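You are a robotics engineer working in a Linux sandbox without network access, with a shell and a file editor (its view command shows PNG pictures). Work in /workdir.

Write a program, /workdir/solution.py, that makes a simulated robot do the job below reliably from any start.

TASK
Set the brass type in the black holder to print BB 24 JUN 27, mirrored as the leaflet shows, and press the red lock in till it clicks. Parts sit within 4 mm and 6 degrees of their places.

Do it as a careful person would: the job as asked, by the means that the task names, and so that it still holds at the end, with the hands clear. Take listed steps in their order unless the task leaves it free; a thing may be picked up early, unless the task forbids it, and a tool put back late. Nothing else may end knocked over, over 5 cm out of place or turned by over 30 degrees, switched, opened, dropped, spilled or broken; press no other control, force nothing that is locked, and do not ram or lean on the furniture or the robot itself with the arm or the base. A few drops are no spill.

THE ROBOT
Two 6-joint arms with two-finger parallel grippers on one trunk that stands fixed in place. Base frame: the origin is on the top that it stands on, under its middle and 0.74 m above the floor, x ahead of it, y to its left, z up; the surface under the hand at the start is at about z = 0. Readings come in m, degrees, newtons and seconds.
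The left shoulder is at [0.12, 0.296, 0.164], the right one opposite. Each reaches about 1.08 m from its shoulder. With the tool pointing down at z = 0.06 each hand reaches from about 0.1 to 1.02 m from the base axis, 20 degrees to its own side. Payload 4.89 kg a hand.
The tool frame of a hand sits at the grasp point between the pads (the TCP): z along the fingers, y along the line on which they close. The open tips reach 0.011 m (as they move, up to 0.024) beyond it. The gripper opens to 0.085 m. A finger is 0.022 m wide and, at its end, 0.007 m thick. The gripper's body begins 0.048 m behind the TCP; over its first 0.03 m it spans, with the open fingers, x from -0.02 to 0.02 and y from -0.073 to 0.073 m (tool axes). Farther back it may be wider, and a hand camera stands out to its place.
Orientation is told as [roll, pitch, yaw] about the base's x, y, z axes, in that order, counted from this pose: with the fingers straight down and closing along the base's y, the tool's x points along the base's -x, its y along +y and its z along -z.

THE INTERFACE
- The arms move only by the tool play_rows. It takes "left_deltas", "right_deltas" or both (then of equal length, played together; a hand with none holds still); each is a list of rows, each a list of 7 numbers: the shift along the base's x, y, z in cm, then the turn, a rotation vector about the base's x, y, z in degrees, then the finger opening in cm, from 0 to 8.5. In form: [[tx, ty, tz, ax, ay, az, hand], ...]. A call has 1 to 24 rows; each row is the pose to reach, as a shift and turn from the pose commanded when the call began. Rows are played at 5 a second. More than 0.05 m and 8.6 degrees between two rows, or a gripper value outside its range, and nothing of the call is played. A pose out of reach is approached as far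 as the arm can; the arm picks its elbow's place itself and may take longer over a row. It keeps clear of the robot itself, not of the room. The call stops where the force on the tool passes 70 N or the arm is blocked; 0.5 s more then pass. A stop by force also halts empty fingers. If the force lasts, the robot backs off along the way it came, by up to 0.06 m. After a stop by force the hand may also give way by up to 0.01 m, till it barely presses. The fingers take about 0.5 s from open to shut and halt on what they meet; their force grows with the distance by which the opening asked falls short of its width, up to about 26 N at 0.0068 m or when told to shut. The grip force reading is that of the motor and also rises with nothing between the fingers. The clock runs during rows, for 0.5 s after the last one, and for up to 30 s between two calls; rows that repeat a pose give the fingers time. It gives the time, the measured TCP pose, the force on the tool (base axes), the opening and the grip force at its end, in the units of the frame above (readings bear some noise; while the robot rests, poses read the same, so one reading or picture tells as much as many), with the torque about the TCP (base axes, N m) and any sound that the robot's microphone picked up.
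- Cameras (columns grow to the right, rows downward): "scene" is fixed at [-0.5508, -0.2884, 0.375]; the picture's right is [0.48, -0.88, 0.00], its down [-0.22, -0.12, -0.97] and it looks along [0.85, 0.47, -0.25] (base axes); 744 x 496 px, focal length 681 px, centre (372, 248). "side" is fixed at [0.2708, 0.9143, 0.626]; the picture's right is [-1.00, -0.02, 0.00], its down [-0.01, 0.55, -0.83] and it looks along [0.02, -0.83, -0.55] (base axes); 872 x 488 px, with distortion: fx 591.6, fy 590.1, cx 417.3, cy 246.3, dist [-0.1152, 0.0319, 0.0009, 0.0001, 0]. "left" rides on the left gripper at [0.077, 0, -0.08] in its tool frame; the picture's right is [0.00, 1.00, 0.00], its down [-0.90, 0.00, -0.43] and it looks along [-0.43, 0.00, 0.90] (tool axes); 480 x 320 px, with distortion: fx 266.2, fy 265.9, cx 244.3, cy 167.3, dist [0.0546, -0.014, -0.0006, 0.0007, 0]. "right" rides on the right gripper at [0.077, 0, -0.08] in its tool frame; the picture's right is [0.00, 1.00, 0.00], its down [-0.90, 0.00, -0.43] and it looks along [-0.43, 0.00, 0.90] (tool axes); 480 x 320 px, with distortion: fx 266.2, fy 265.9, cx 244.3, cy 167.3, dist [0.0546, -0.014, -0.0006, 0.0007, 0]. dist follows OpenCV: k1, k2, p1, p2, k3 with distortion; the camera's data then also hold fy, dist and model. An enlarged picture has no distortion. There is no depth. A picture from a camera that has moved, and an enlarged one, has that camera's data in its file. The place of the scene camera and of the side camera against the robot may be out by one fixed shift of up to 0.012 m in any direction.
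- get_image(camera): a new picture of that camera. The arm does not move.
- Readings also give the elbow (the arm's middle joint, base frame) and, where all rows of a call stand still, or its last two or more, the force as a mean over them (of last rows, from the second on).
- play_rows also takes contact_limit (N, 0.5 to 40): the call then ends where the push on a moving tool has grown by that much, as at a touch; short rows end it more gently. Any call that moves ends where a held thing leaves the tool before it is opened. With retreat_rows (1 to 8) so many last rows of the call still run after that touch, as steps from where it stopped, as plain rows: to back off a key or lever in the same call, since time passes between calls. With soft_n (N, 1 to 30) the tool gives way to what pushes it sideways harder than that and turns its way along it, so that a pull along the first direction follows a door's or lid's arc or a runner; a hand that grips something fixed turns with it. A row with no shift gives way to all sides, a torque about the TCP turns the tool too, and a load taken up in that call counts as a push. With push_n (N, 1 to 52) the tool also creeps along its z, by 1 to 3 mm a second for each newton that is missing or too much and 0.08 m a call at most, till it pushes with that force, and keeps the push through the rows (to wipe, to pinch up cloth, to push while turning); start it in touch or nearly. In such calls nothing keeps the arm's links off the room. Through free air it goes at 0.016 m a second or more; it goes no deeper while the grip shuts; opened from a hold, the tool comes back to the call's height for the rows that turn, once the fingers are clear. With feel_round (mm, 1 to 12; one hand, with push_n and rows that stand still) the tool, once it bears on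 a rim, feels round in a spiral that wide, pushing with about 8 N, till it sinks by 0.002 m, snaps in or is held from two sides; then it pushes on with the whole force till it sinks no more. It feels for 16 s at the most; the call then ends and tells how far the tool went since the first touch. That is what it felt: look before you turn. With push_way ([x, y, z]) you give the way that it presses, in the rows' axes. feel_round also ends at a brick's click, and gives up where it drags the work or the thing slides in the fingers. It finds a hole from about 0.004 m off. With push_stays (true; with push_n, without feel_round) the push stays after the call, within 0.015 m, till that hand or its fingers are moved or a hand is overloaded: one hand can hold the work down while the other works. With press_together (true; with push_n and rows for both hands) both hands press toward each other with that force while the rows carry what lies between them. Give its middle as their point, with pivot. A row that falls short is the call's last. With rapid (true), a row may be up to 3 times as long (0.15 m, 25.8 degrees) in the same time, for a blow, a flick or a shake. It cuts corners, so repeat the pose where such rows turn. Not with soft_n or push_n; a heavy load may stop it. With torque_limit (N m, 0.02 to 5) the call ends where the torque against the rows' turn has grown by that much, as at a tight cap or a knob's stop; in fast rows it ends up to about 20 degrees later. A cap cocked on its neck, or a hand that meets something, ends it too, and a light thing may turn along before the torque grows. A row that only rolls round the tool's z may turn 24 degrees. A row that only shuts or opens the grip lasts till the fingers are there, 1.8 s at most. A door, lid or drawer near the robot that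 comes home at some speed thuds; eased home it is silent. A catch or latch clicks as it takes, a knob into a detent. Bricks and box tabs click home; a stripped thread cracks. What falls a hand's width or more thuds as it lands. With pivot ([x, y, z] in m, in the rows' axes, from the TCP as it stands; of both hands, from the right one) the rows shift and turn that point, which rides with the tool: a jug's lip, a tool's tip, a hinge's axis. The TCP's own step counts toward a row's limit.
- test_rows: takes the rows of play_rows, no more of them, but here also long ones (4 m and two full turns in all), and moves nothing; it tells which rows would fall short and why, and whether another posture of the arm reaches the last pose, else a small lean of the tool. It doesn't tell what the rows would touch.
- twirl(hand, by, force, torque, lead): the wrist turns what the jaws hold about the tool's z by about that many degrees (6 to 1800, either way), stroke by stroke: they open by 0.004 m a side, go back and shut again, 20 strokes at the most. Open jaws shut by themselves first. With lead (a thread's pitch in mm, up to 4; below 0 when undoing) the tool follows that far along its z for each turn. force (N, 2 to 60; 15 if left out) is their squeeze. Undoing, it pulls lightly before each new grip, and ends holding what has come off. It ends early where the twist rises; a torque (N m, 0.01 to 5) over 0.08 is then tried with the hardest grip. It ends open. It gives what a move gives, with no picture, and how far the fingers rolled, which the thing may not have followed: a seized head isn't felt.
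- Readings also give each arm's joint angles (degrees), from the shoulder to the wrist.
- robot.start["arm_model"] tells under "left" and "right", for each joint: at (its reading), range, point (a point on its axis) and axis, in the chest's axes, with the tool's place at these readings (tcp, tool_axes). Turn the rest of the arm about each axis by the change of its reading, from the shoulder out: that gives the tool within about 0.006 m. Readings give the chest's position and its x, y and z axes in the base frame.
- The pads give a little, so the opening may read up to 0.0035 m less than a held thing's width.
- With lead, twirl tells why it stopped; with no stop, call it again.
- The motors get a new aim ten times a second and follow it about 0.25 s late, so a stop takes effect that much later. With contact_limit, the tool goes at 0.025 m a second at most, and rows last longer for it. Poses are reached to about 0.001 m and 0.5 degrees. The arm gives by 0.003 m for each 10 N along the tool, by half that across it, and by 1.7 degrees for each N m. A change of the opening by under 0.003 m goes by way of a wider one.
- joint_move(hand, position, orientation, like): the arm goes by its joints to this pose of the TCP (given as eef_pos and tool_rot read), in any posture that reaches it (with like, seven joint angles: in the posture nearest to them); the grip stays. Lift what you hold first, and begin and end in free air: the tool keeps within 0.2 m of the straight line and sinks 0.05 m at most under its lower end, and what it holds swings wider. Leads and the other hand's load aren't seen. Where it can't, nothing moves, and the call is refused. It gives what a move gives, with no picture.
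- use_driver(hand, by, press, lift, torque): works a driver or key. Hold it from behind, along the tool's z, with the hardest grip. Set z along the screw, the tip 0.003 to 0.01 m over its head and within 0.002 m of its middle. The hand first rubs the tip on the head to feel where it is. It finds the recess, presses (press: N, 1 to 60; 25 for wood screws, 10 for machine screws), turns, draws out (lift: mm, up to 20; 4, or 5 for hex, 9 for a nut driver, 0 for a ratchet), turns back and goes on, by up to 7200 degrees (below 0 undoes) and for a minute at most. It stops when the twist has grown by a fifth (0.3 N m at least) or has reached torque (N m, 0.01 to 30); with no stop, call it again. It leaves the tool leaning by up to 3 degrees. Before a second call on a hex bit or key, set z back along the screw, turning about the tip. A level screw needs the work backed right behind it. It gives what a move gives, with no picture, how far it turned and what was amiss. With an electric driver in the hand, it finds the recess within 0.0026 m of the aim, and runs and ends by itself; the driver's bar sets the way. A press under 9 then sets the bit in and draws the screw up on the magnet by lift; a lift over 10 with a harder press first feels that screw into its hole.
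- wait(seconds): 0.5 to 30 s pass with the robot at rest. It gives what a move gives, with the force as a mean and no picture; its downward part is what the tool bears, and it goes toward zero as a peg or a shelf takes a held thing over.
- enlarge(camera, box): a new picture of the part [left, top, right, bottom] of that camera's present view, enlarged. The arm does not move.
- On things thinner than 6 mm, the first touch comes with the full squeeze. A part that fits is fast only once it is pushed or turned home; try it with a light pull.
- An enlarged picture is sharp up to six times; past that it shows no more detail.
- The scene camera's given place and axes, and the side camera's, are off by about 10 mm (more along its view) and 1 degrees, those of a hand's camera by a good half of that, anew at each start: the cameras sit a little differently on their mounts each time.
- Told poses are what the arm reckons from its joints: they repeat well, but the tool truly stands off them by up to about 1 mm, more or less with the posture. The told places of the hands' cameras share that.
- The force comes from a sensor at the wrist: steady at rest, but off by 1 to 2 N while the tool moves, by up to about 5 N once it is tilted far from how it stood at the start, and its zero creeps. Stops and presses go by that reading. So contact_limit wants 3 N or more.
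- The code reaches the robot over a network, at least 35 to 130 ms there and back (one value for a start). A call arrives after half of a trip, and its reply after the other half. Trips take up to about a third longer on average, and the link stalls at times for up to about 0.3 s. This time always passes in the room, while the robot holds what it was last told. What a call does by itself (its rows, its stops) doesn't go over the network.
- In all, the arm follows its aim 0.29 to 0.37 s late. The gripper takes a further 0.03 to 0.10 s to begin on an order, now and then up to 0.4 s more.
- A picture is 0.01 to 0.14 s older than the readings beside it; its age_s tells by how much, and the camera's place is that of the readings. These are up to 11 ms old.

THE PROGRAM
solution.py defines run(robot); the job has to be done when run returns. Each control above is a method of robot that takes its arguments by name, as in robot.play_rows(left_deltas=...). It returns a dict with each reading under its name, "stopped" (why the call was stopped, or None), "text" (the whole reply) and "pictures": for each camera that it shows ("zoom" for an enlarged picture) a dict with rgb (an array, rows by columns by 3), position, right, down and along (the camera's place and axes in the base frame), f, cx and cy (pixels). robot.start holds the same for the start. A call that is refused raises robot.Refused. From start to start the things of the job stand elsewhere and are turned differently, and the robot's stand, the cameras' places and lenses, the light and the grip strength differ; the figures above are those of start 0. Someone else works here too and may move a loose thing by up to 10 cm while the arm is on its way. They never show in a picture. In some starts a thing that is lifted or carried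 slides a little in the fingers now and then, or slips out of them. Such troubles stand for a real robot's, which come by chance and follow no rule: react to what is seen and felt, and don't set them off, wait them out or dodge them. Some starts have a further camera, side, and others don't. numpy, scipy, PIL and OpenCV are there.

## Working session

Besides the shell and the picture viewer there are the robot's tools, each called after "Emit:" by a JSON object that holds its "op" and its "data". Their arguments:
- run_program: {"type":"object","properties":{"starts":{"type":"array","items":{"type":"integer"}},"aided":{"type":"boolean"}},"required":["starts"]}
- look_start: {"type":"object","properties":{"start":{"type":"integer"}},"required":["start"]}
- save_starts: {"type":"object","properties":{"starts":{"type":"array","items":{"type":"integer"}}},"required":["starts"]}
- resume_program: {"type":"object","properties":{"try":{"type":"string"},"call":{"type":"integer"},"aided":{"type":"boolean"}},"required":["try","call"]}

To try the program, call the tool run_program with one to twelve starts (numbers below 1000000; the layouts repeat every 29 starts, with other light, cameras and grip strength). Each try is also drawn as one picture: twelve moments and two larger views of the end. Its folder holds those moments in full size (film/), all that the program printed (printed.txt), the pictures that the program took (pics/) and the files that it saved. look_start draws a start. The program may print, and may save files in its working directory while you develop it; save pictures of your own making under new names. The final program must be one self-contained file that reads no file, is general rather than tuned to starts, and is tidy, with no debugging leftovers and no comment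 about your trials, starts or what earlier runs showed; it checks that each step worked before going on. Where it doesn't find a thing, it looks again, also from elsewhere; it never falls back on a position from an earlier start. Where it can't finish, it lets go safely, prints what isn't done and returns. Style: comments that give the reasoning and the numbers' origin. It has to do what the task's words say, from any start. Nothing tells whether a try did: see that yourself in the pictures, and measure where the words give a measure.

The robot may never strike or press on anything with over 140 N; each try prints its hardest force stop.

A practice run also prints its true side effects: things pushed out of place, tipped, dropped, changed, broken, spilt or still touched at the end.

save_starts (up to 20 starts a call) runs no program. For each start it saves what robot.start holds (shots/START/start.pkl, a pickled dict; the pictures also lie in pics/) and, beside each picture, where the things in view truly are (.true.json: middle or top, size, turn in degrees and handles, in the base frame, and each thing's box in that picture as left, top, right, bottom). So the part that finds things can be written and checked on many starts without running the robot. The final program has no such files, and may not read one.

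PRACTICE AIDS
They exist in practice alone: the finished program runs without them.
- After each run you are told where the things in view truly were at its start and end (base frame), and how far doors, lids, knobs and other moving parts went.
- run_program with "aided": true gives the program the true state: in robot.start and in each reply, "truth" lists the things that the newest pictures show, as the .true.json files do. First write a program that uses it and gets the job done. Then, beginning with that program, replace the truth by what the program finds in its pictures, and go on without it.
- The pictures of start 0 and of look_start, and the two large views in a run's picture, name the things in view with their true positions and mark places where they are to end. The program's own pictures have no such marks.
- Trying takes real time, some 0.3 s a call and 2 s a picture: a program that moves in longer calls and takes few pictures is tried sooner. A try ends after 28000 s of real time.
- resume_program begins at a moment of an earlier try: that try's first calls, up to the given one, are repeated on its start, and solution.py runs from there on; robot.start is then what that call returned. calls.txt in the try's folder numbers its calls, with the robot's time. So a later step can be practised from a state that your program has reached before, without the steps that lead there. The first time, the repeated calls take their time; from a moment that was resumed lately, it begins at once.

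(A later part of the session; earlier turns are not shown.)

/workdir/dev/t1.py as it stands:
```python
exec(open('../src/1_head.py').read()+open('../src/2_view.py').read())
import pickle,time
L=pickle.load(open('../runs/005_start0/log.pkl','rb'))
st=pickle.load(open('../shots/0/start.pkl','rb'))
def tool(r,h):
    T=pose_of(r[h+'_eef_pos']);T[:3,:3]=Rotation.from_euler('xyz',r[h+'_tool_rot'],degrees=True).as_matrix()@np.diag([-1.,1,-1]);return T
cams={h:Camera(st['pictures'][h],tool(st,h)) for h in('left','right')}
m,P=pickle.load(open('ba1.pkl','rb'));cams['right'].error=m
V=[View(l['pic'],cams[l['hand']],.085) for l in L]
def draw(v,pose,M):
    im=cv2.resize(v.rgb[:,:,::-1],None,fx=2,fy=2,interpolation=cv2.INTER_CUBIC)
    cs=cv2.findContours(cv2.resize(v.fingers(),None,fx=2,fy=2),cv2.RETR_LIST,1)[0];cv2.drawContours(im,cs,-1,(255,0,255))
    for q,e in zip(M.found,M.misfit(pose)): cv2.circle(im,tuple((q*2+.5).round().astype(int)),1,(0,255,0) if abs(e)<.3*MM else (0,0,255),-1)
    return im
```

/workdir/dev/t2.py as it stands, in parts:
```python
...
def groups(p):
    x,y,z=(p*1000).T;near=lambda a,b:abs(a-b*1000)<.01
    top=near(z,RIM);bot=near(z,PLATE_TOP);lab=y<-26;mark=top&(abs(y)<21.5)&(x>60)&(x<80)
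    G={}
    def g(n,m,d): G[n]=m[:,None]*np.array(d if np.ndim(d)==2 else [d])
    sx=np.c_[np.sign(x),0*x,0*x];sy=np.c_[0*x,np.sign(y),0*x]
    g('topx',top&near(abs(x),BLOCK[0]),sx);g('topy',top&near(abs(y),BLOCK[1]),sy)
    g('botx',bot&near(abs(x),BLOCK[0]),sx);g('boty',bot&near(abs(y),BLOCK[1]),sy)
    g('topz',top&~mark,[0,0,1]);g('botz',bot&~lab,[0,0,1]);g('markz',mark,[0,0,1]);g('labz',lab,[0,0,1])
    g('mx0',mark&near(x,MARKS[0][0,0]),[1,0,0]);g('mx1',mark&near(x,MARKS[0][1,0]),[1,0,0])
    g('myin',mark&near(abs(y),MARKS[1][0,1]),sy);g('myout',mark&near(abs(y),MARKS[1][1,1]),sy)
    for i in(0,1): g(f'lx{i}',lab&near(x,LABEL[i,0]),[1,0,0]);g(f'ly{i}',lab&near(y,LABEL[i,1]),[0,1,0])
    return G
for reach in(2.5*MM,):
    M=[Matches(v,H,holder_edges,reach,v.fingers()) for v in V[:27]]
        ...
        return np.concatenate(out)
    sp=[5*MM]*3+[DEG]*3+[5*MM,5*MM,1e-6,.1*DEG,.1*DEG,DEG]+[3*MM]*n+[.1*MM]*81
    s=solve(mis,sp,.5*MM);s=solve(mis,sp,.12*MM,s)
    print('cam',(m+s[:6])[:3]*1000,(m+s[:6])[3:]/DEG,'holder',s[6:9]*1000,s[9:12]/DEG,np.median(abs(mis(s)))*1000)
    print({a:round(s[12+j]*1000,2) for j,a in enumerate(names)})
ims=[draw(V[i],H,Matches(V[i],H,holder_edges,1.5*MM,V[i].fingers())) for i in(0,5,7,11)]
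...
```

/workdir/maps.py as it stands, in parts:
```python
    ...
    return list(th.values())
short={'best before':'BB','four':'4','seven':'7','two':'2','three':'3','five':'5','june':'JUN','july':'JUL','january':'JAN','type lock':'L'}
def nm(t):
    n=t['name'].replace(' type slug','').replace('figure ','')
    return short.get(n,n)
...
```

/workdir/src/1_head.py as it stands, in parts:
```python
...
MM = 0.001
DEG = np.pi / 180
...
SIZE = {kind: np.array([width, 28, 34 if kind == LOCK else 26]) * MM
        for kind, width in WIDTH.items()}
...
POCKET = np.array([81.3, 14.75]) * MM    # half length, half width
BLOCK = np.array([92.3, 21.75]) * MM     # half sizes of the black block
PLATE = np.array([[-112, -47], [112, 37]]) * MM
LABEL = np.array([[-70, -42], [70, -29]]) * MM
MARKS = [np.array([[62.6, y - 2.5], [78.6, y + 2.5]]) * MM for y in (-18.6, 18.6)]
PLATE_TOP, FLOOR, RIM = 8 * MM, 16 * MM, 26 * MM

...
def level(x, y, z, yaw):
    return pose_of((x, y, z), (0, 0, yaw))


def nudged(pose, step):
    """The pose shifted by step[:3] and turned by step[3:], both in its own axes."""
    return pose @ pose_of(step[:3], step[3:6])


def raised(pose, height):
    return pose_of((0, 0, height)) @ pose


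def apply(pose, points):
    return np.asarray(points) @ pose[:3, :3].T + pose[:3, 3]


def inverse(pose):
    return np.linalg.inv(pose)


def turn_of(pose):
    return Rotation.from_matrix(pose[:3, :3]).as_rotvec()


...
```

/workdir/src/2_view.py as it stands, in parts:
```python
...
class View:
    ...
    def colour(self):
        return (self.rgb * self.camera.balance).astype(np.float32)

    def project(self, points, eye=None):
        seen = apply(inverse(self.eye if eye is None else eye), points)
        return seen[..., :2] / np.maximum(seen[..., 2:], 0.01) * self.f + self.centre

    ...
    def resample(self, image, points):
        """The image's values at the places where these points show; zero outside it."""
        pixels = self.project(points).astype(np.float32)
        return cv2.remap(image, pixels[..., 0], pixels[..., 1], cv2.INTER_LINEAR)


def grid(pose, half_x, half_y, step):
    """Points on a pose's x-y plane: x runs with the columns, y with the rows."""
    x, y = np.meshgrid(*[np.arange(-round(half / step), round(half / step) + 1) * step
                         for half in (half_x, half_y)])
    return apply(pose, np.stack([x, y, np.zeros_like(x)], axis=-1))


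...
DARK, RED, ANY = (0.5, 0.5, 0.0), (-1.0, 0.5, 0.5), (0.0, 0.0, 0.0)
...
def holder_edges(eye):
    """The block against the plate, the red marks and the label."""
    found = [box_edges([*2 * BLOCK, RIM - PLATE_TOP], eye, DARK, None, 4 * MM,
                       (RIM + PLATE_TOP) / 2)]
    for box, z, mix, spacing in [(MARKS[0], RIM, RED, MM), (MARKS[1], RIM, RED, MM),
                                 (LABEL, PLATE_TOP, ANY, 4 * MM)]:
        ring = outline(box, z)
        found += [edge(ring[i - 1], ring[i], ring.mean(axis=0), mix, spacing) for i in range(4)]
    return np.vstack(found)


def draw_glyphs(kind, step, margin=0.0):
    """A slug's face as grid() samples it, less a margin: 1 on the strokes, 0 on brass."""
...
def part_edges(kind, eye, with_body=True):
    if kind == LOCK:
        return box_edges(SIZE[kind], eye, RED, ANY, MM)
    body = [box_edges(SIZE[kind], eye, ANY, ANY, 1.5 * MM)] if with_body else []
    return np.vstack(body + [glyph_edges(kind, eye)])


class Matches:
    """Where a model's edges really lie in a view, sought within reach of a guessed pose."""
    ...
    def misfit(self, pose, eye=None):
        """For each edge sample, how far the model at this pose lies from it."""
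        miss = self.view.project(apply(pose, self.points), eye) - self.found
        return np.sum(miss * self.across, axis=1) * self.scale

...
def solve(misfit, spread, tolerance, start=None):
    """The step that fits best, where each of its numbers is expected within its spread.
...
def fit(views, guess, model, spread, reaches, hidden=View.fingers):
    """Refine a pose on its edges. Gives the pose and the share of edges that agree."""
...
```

View /tmp/a.png

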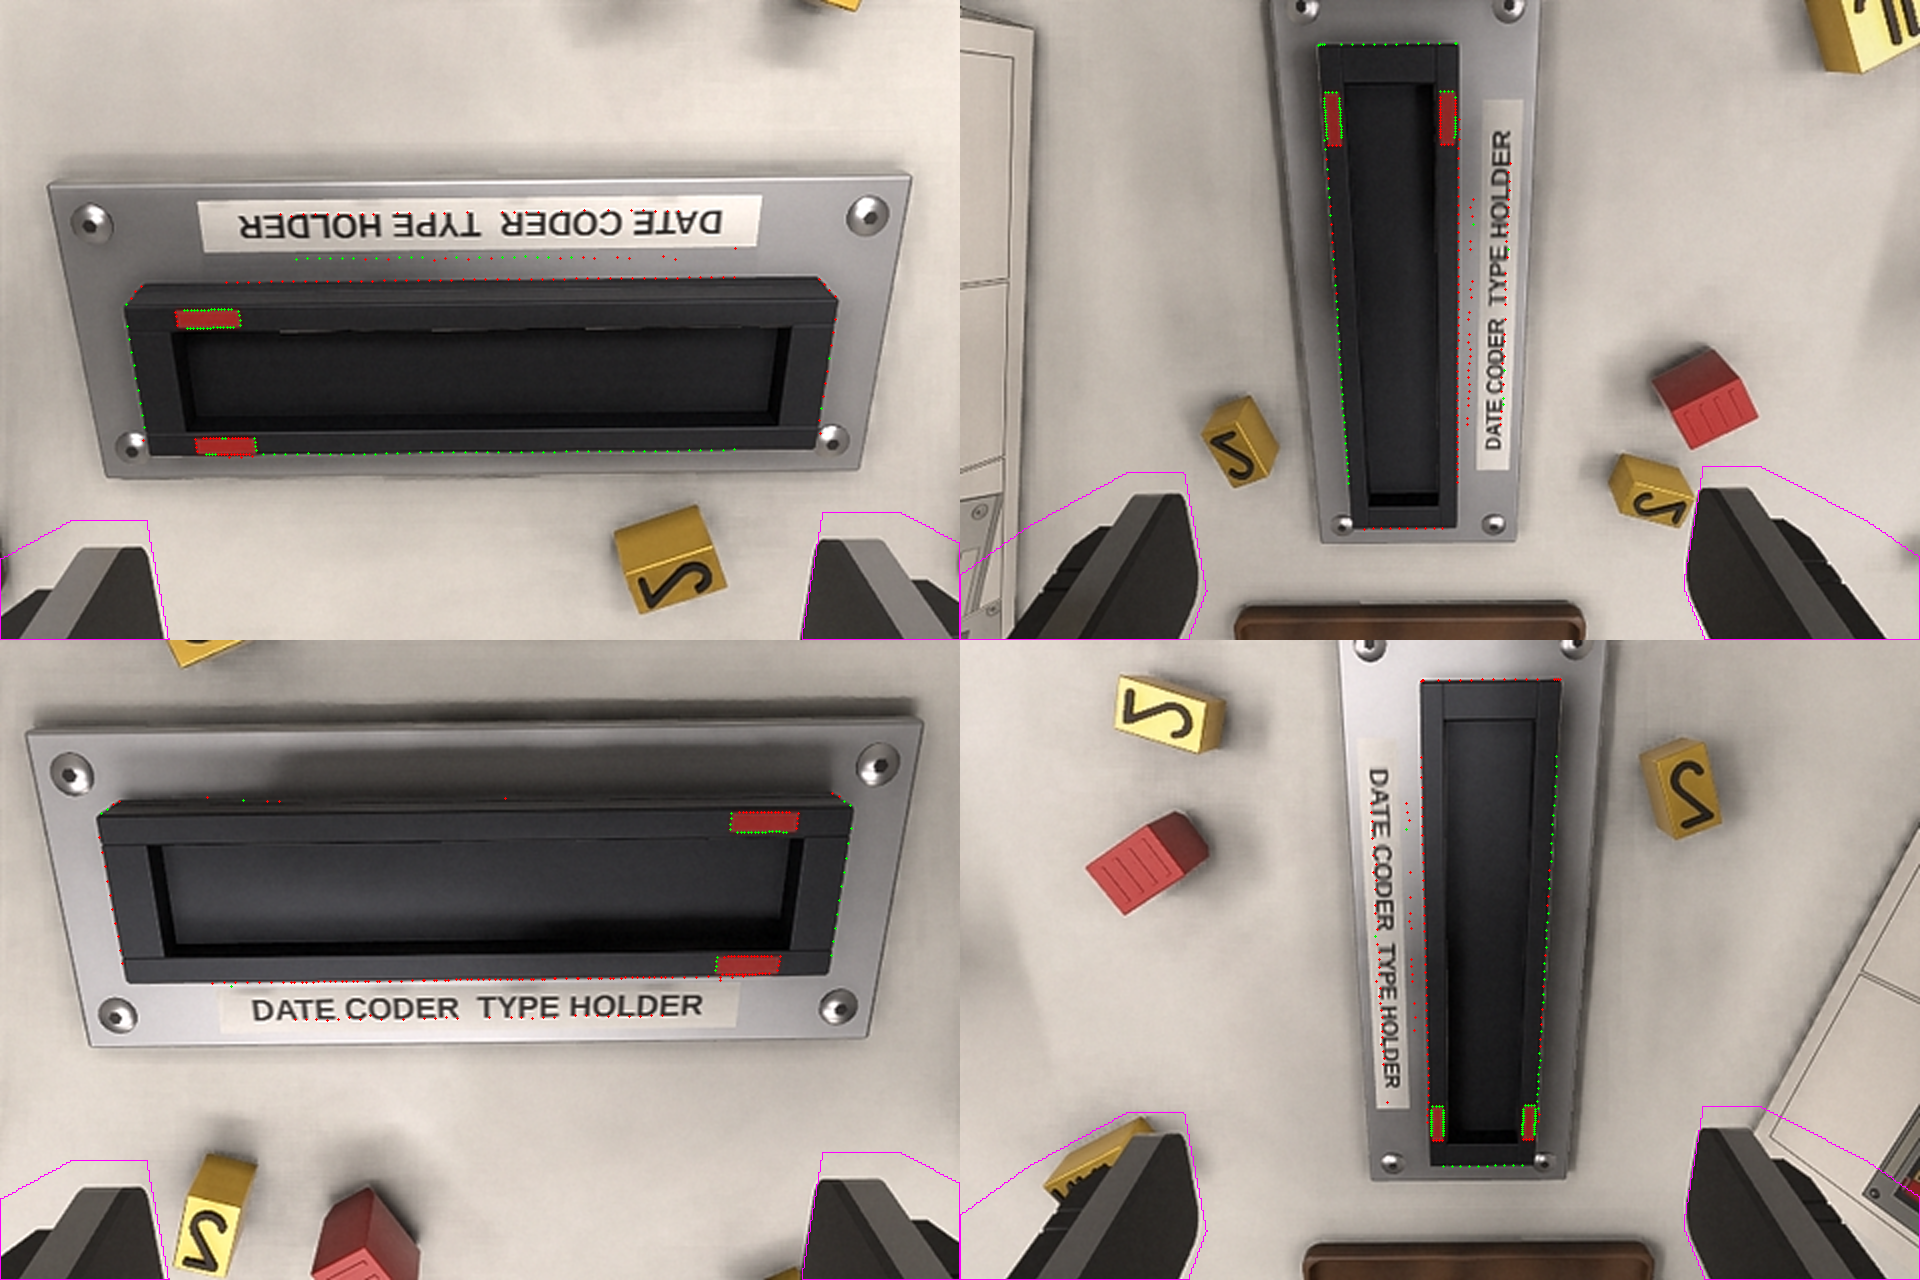

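```bash
cd /workdir/dev; python3 - <<'E'
import re
p='../src/1_head.py';s=open(p).read()
s=s.replace("LABEL = np.array([[-70, -42], [70, -29]]) * MM","LABEL = np.array([[-74, -44.5], [74, -31.0]]) * MM")
s=s.replace("PLATE_TOP, FLOOR, RIM = 8 * MM, 16 * MM, 26 * MM","SCREWS = np.array(list(product((-104, 104), (-39, 29), [10.3]))) * MM\nPLATE_TOP, FLOOR, RIM, MARK_TOP = 8 * MM, 16 * MM, 26 * MM, 26.7 * MM")
s=s.replace("BLOCK = np.array([92.3, 21.75])","BLOCK = np.array([92.5, 22.0])")
open(p,'w').write(s)
p='../src/2_view.py';s=open(p).read()
s=s.replace("(MARKS[0], RIM, RED, MM), (MARKS[1], RIM, RED, MM),","(MARKS[0], MARK_TOP, RED, MM), (MARKS[1], MARK_TOP, RED, MM),")
s=s.replace('''for i in range(4)]
    return np.vstack(found)''','''for i in range(4)]
    for screw, angle in product(SCREWS, np.arange(12) * 30 * DEG):
        out = np.array([np.cos(angle), np.sin(angle), 0])
        found.append([*(screw + 1.6 * MM * out), -out[1], out[0], 0, *screw, *DARK])
    return np.vstack(found)''').replace("the red marks and the label.","the red marks, the label and the screws' sockets.")
open(p,'w').write(s)
s=open('t2.py').read()
s=s.replace("lab=y<-26;mark=top&(abs(y)<21.5)&(x>60)&(x<80)","lab=(y<-26)&(abs(x)<90);mark=near(z,MARK_TOP);scr=abs(x)>100")
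s=s.replace("    return G","    g('scx',scr,sx);g('scy0',scr&(y<0),[0,1,0]);g('scy1',scr&(y>0),[0,1,0]);g('scz',scr,[0,0,1]);g('scr',scr,np.nan_to_num((p-SCREWS[np.argmin(np.linalg.norm(p[:,None]-SCREWS,axis=2),1)])/.0016))\n    return G")
s=s.replace("round(s[12+j]*1000,2)","float(round(s[12+j]*1000,2))").replace("(2.5*MM,)","(1.8*MM,)").replace("[5*MM,5*MM,1e-6,.1*DEG,.1*DEG,DEG]","[5*MM,5*MM,1e-6,.02*DEG,.02*DEG,DEG]")
open('t2.py','w').write(s)
E
python3 t2.py; cat > o2.py <<'E'
exec(open('t1.py').read())
H=level(0.32448,-0.00052,0,-np.pi/2)
for i in(0,12):
  v=V[i];o=v.resample(v.rgb,grid(raised(H,PLATE_TOP),.125,.06,.0002)).astype(float).mean(2)
  for name,pr,h in(('x',o[300-220:300-215].mean(0),125),('y',o[:,625+355:625+365].mean(1),60)):
    g=abs(ndimage.gaussian_filter1d(pr,2,order=1));k=np.where((g>np.roll(g,1))&(g>np.roll(g,-1))&(g>2))[0];print(name,(k*.2-h).round(1))
E
python3 o2.py
```

```text
cam [ 0.49373499  4.97185067 -8.52823116] [ 0.4088273  -0.12748739  0.58239287] holder [-7.06252958e-02 -1.64578654e-01  3.62663616e-08] [-0.01262069  0.04886353  0.03609257] 0.04819758068443601
{'topx': 0.17, 'topy': 0.18, 'botx': 0.35, 'boty': 0.29, 'topz': -0.16, 'botz': 0.1, 'markz': 0.37, 'labz': 0.14, 'mx0': -0.1, 'mx1': 0.17, 'myin': 0.11, 'myout': -0.06, 'lx0': -0.98, 'ly0': -0.46, 'lx1': 1.0, 'ly1': 0.1, 'scx': -0.06, 'scy0': 0.07, 'scy1': 0.02, 'scz': -0.16, 'scr': 0.11}
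x [-114.4 -113.4 -107.2 -105.  -101.6 -100.   -75.2   75.   101.4  104.2
  107.2  113.2  114.2]
y [-57.4 -49.8 -48.8 -45.2 -31.  -22.4 -16.4 -14.4  -9.2  23.6  24.6  25.8
  30.8  31.8  39.4]
x [-114.4 -113.2 -107.  -104.6 -102.  -100.6  -75.2   75.   101.6  103.8
  106.8  113.   114. ]
y [-49.4 -48.4 -44.8 -30.8 -22.2 -16.4 -14.2  -9.   24.4  26.8  31.6  32.8
  39.6  42. ]
```

```bash
cd /workdir/dev; python3 - <<'E'
p='../src/1_head.py';s=open(p).read()
s=s.replace("[[-74, -44.5], [74, -31.0]]","[[-75, -45], [75, -30.9]]").replace("[[-112, -47], [112, 37]]","[[-114, -49], [114, 39]]")
s=s.replace("[92.5, 22.0]","[92.7, 22.2]").replace("[[62.6, y - 2.5], [78.6, y + 2.5]]","[[62.5, y - 2.42], [78.8, y + 2.42]]").replace("26.7 * MM","27 * MM").replace("[10.3]","[10.15]")
open(p,'w').write(s)
p='../src/2_view.py';s=open(p).read();s=s.replace("screw + 1.6 * MM","screw + 1.7 * MM");open(p,'w').write(s)
E
python3 t2.py; cat > t3.py <<'E'
exec(open('t1.py').read())
short={'best before':'BB','four':'4','seven':'7','two':'2','three':'3','five':'5','june':'JUN','july':'JUL','january':'JAN','type lock':'lock'}
import json,glob
TH=[t for f in glob.glob('../shots/0/pics/*.true.json') for t in json.load(open(f))['things']]
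ims=[]
for i in range(27,60):
    v=V[i];t=min([t for t in TH if t['name']==L[i]['tag']],key=lambda t:np.linalg.norm(v.project(t['centre'])-[240,160]))
    k=short[t['name'].replace(' type slug','').replace('figure ','')]
    T=level(*t['centre'],t['yaw']*DEG);G=T
    if k!='lock':
        # coarse: correlate the face
        tp=draw_glyphs(k,.3*MM,MM);im=v.resample(v.colour[...,0],grid(raised(T,.013),.04,.035,.3*MM))
        r=cv2.matchTemplate(im,1-tp,cv2.TM_CCOEFF_NORMED);a=np.array(np.unravel_index(r.argmax(),r.shape))[::-1]-(np.array(r.shape[::-1])-1)/2
        G=nudged(T,[*a*.3*MM,0,0,0,0])
        G,_=fit([v],G,lambda e:part_edges(k,e,False),[3*MM,3*MM,8*MM,.1*DEG,.1*DEG,3*DEG],[1*MM,.6*MM])
    P,ag=fit([v],G,lambda e:part_edges(k,e),[3*MM,3*MM,8*MM,3*DEG,3*DEG,3*DEG],[1*MM,.6*MM,.4*MM])
    M=Matches(v,P,lambda e:part_edges(k,e),.5*MM);D=inverse(T)@P
    gl=(abs(M.points)<SIZE[k]/2-1e-5)[:,:2].all(1);e=M.misfit(P)*1000
    print(i,k,(D[:3,3]*1000).round(2),(turn_of(D)/DEG).round(2),round(ag,2),'glyph',e[gl].mean().round(2),e[gl].std().round(2),'body',np.median(e[~gl]).round(2),e[~gl].std().round(2))
    im=cv2.resize(v.rgb[:,:,::-1],None,fx=1.5,fy=1.5,interpolation=cv2.INTER_CUBIC)
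    for q,x in zip(v.project(apply(P,M.points)),e): cv2.circle(im,tuple((q*1.5+.25).round().astype(int)),1,(0,255,0) if abs(x)<.15 else (0,0,255),-1)
    ims.append(im[:,120:600])
sel=[1,4,10,13,22,26,28,31]
cv2.imwrite('/tmp/a.png',np.vstack([np.hstack([ims[j] for j in sel[:4]]),np.hstack([ims[j] for j in sel[4:]])]))
E
python3 t3.py 2>/dev/null
```

```text
cam [ 0.49058917  4.98354251 -8.69541978] [ 0.40913441 -0.12692106  0.58121712] holder [-6.78686422e-02 -1.49502640e-01  1.96793138e-08] [-0.01151032  0.04951837  0.03650587] 0.047121889436930416
{'topx': 0.03, 'topy': -0.0, 'botx': 0.21, 'boty': 0.11, 'topz': -0.17, 'botz': 0.09, 'markz': 0.06, 'labz': 0.12, 'mx0': 0.03, 'mx1': 0.02, 'myin': 0.04, 'myout': 0.03, 'lx0': -0.02, 'ly0': 0.01, 'lx1': 0.05, 'ly1': -0.02, 'scx': 0.01, 'scy0': 0.04, 'scy1': 0.03, 'scz': -0.02, 'scr': 0.01}
27 2 [-0.6  -0.48 -5.25] [-0.07  0.33 -0.15] 0.99 glyph -0.04 0.11 body 0.0 0.11
28 2 [-1.2  -0.23 -1.03] [ 1.56 -0.11 -0.26] 0.84 glyph -0.11 0.2 body -0.02 0.11
29 2 [-1.52  0.49  0.23] [-0.27 -0.14  0.37] 0.8 glyph 0.0 0.15 body -0.04 0.2
30 JUN [-0.74 -0.39 -5.68] [0.83 0.42 0.43] 0.87 glyph -0.05 0.07 body 0.2 0.18
31 JUN [-0.29  1.47 -5.86] [0.57 0.09 0.22] 0.95 glyph -0.11 0.11 body 0.03 0.09
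32 JUN [-0.97 -1.81 -5.16] [-0.84 -0.14  0.35] 0.97 glyph -0.09 0.11 body 0.0 0.11
33 2 [-0.22 -0.35 -6.25] [-0.45  0.36 -0.08] 0.89 glyph -0.04 0.13 body 0.02 0.2
34 2 [-0.38 -1.08 -3.22] [-0.05  1.22 -0.13] 0.86 glyph -0.03 0.18 body -0.0 0.09
35 2 [ 0.12 -0.98 -1.03] [ 1.21 -0.63 -0.69] 0.84 glyph -0.09 0.21 body -0.03 0.1
36 BB [-0.03 -0.61 -4.33] [-0.18  0.15 -0.12] 0.95 glyph -0.04 0.07 body 0.01 0.15
37 BB [-0.65  0.42 -4.38] [ 0.95 -0.44 -0.35] 0.94 glyph -0.12 0.11 body 0.03 0.14
38 BB [ 0.55 -1.22 -3.94] [-0.26 -1.11 -0.26] 0.86 glyph -0.15 0.13 body 0.01 0.15
39 lock [ 0.27 -0.13 -2.26] [-0.04 -1.24 -0.28] 0.73 glyph nan nan body 0.0 0.25
40 lock [-1.32  0.61 -4.28] [-0.28 -0.8  -0.71] 0.79 glyph nan nan body -0.0 0.14
41 lock [ 1.08  0.01 -3.15] [-0.1  -0.82 -0.03] 0.84 glyph nan nan body 0.0 0.1
42 JUL [ 0.68  0.05 -7.56] [-0.31 -0.07  0.01] 0.96 glyph -0.03 0.1 body 0.01 0.11
43 JUL [-0.25 -0.63 -4.26] [-0.35 -1.65  0.07] 0.75 glyph -0.17 0.18 body 0.02 0.11
44 JUL [ 1.58  0.54 -5.68] [ 0.48 -0.23 -0.09] 0.86 glyph -0.16 0.14 body -0.0 0.14
45 JAN [ 0.7  -0.12 -5.29] [-0.31 -0.19  0.04] 0.89 glyph -0.02 0.07 body -0.01 0.2
46 JAN [-0.79 -0.54 -3.68] [-0.32  0.36  0.04] 0.69 glyph -0.18 0.17 body 0.01 0.11
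47 JAN [ 1.47  0.18 -5.12] [ 0.55 -0.34  0.  ] 0.88 glyph -0.13 0.15 body 0.0 0.12
48 7 [ 2.1   3.95 -1.29] [0.2  0.2  0.42] 0.97 glyph -0.0 0.05 body -0.01 0.13
49 7 [ 4.63 -3.65  2.06] [-0.18  0.44  0.55] 0.95 glyph 0.03 0.12 body -0.0 0.06
50 7 [-2.34  4.42 -0.32] [ 1.26 -0.36  0.35] 0.87 glyph -0.1 0.12 body 0.01 0.17
51 4 [-5.79 -3.29 -2.56] [ 0.51 -0.17 -0.18] 0.99 glyph -0.03 0.08 body -0.0 0.14
52 4 [-6.7   1.75 -1.23] [ 0.33 -0.17 -0.47] 0.93 glyph -0.03 0.12 body -0.01 0.15
53 4 [-6.53 -3.27 -1.21] [ 0.52  1.5  -0.09] 0.93 glyph -0.11 0.16 body 0.01 0.09
54 5 [-3.64  3.68 -0.53] [ 0.42 -0.22  0.51] 0.91 glyph 0.03 0.11 body -0.02 0.17
55 5 [ 5.66  4.5  -1.27] [-0.05 -1.5   0.06] 0.83 glyph -0.08 0.19 body -0.01 0.18
56 5 [-5.39 -0.5  -0.9 ] [ 1.27  0.87 -0.13] 0.82 glyph -0.1 0.18 body -0.01 0.15
57 3 [-3.63  3.25 -1.29] [ 0.2  -0.28  0.48] 0.95 glyph 0.01 0.09 body 0.03 0.13
58 3 [ 5.   4.8 -0.3] [-0.46 -1.47  0.14] 0.86 glyph -0.09 0.14 body -0.0 0.22
59 3 [-5.37 -1.24 -0.8 ] [ 1.04  1.27 -0.1 ] 0.82 glyph -0.09 0.21 body -0.0 0.16
```

View /tmp/a.png

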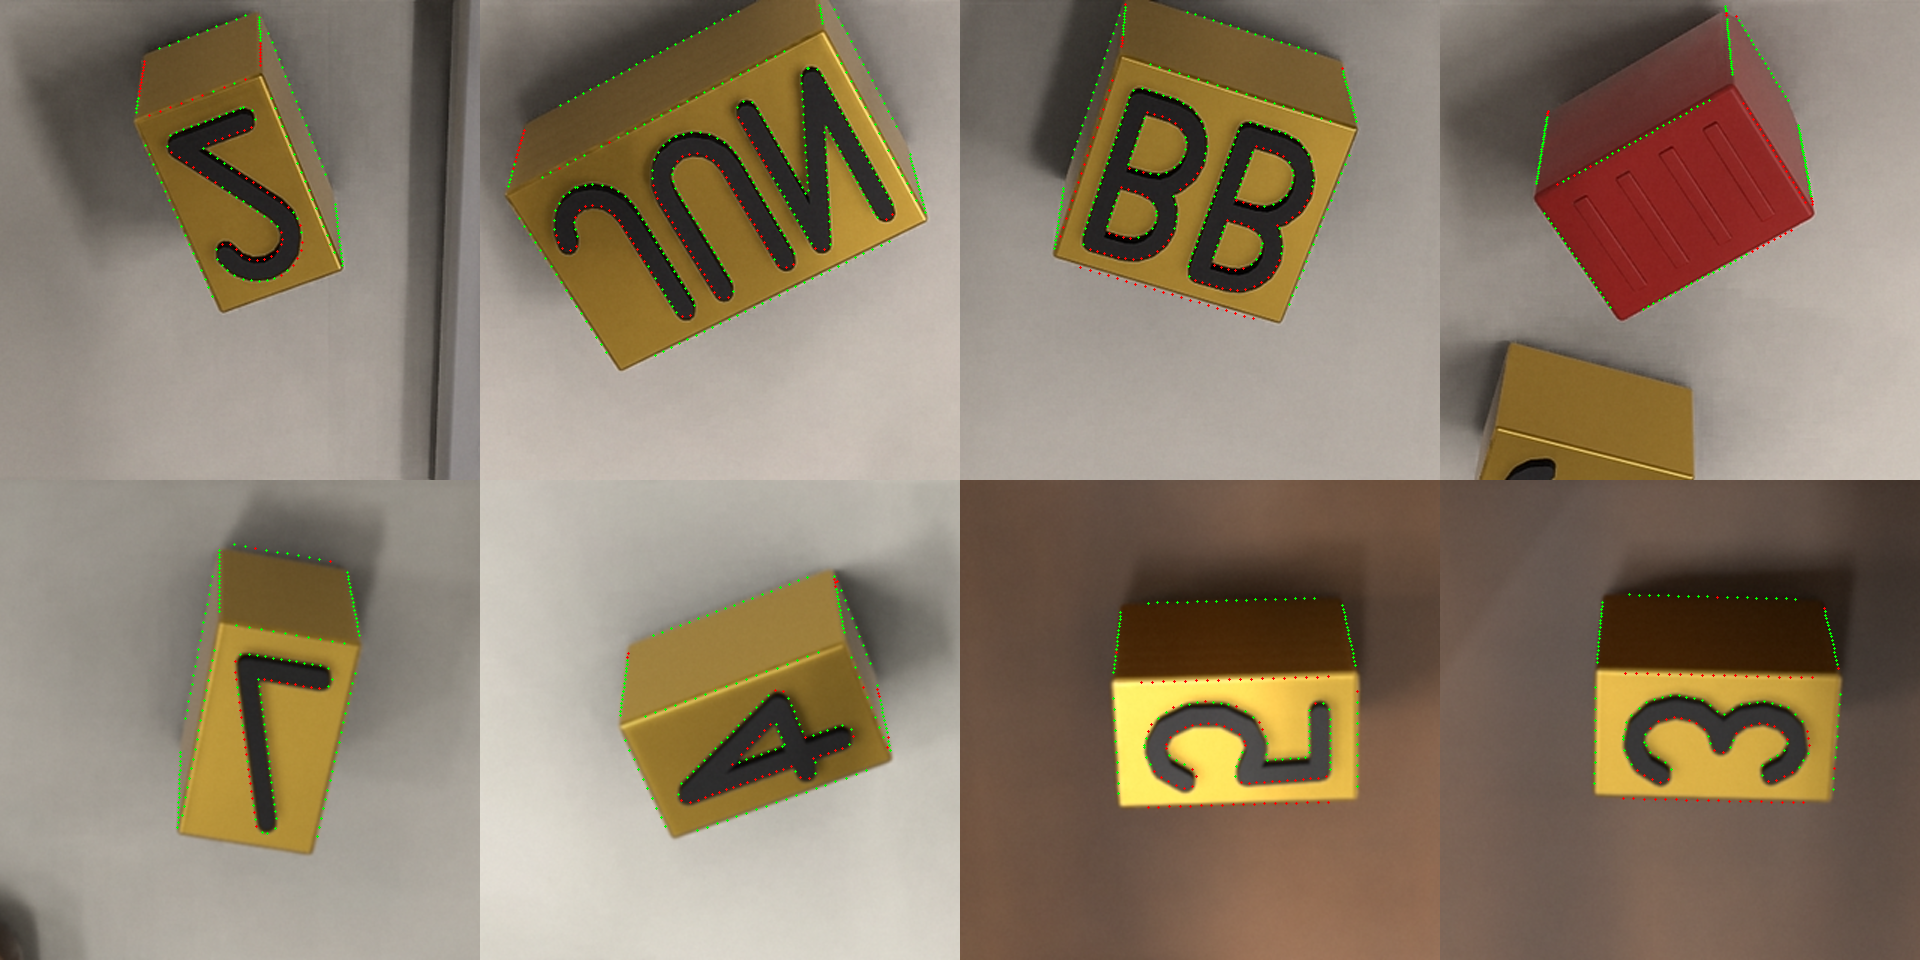

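```bash
cd /workdir/dev; cat > t4.py <<'E'
exec(open('t3.py').read().split('ims=[]')[0])
for i0 in (27,30,33,36,39,42,45):
    vs=V[i0:i0+3];Ms=[];Ps=[]
    for v in vs:
        t=min([t for t in TH if t['name']==L[i0]['tag']],key=lambda t:np.linalg.norm(v.project(t['centre'])-[240,160]))
        k=short[t['name'].replace(' type slug','').replace('figure ','')]
        T=level(*t['centre'],t['yaw']*DEG);G=T
        if k!='lock':
            G,_=fit([v],G,lambda e:part_edges(k,e,False),[3*MM,3*MM,8*MM,.1*DEG,.1*DEG,3*DEG],[1.2*MM,1*MM,.6*MM])
        P,ag=fit([v],G,lambda e:part_edges(k,e),[3*MM,3*MM,8*MM,.1*DEG,.1*DEG,3*DEG],[1*MM,.6*MM,.4*MM])
        Ms.append(Matches(v,P,lambda e:part_edges(k,e),.7*MM))
    P0=[m.points.copy() for m in Ms];S=SIZE[k]/2
    def mis(s):
        out=[]
        for j,(M,p) in enumerate(zip(Ms,P0)):
            gl=(abs(p)<S-1e-5)[:,:2].all(1);q=p.copy()
            q[~gl,:2]*=1+s[6:8]/S[:2]; q[:,2]+=s[8]*(np.minimum(p[:,2],S[2])+S[2])/(2*S[2])
            q[gl,:2]*=1+s[9]; q[gl,:2]+=s[11:13]; q[:,2]+=s[10]*(p[:,2]>S[2]+1e-5)
            M.points=q;out.append(M.misfit(nudged(T,s[:6]+np.r_[s[13+3*j:16+3*j],0,0,0])))
        return np.concatenate(out)
    sp=[2*MM,2*MM,.2*MM,1e-5,1e-5,DEG,MM,MM,2*MM,.03,MM,MM,MM]+[.15*MM]*9
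    s=solve(mis,sp,.4*MM);s=solve(mis,sp,.08*MM,s)
    print(k,'pos',(s[:3]*1000).round(2),'half',(s[6:8]*1000).round(2),'top',round(s[8]*1000,2),'scale',round(s[9],4),'relief',round(s[10]*1000+.8,2),'goff',(s[11:13]*1000).round(2),np.median(abs(mis(s)))*1000)
E
python3 t4.py
```

```text
2 pos [-1.07 -0.23 -0.26] half [ 0.15 -0.24] top -1.77 scale -0.017 relief 1.88 goff [-0.01 -0.02] 0.050638117878713335
JUN pos [-1.26 -0.24 -0.19] half [-0.43 -0.38] top -1.35 scale -0.0219 relief 1.82 goff [-0.03 -0.01] 0.045816522559095754
2 pos [ 0.18 -0.9  -0.21] half [ 0.03 -0.14] top -1.87 scale -0.0183 relief 2.01 goff [-0.01 -0.07] 0.06358764396574687
BB pos [-0.37 -0.73 -0.17] half [-0.18 -0.18] top -1.85 scale -0.0141 relief 1.88 goff [-0.08 -0.08] 0.04442249845131534
lock pos [-0.13 -0.26 -0.09] half [-0.23 -0.19] top -0.35 scale 0.0 relief 0.8 goff [0. 0.] 0.08591809417341865
JUL pos [ 0.43 -0.61 -0.15] half [-0.55 -0.18] top -1.88 scale -0.0254 relief 1.94 goff [ 0.02 -0.02] 0.044503594854392856
JAN pos [ 0.46 -0.64 -0.14] half [-0.47 -0.17] top -1.82 scale -0.0208 relief 1.86 goff [-0.01  0.02] 0.04947397516778681
```

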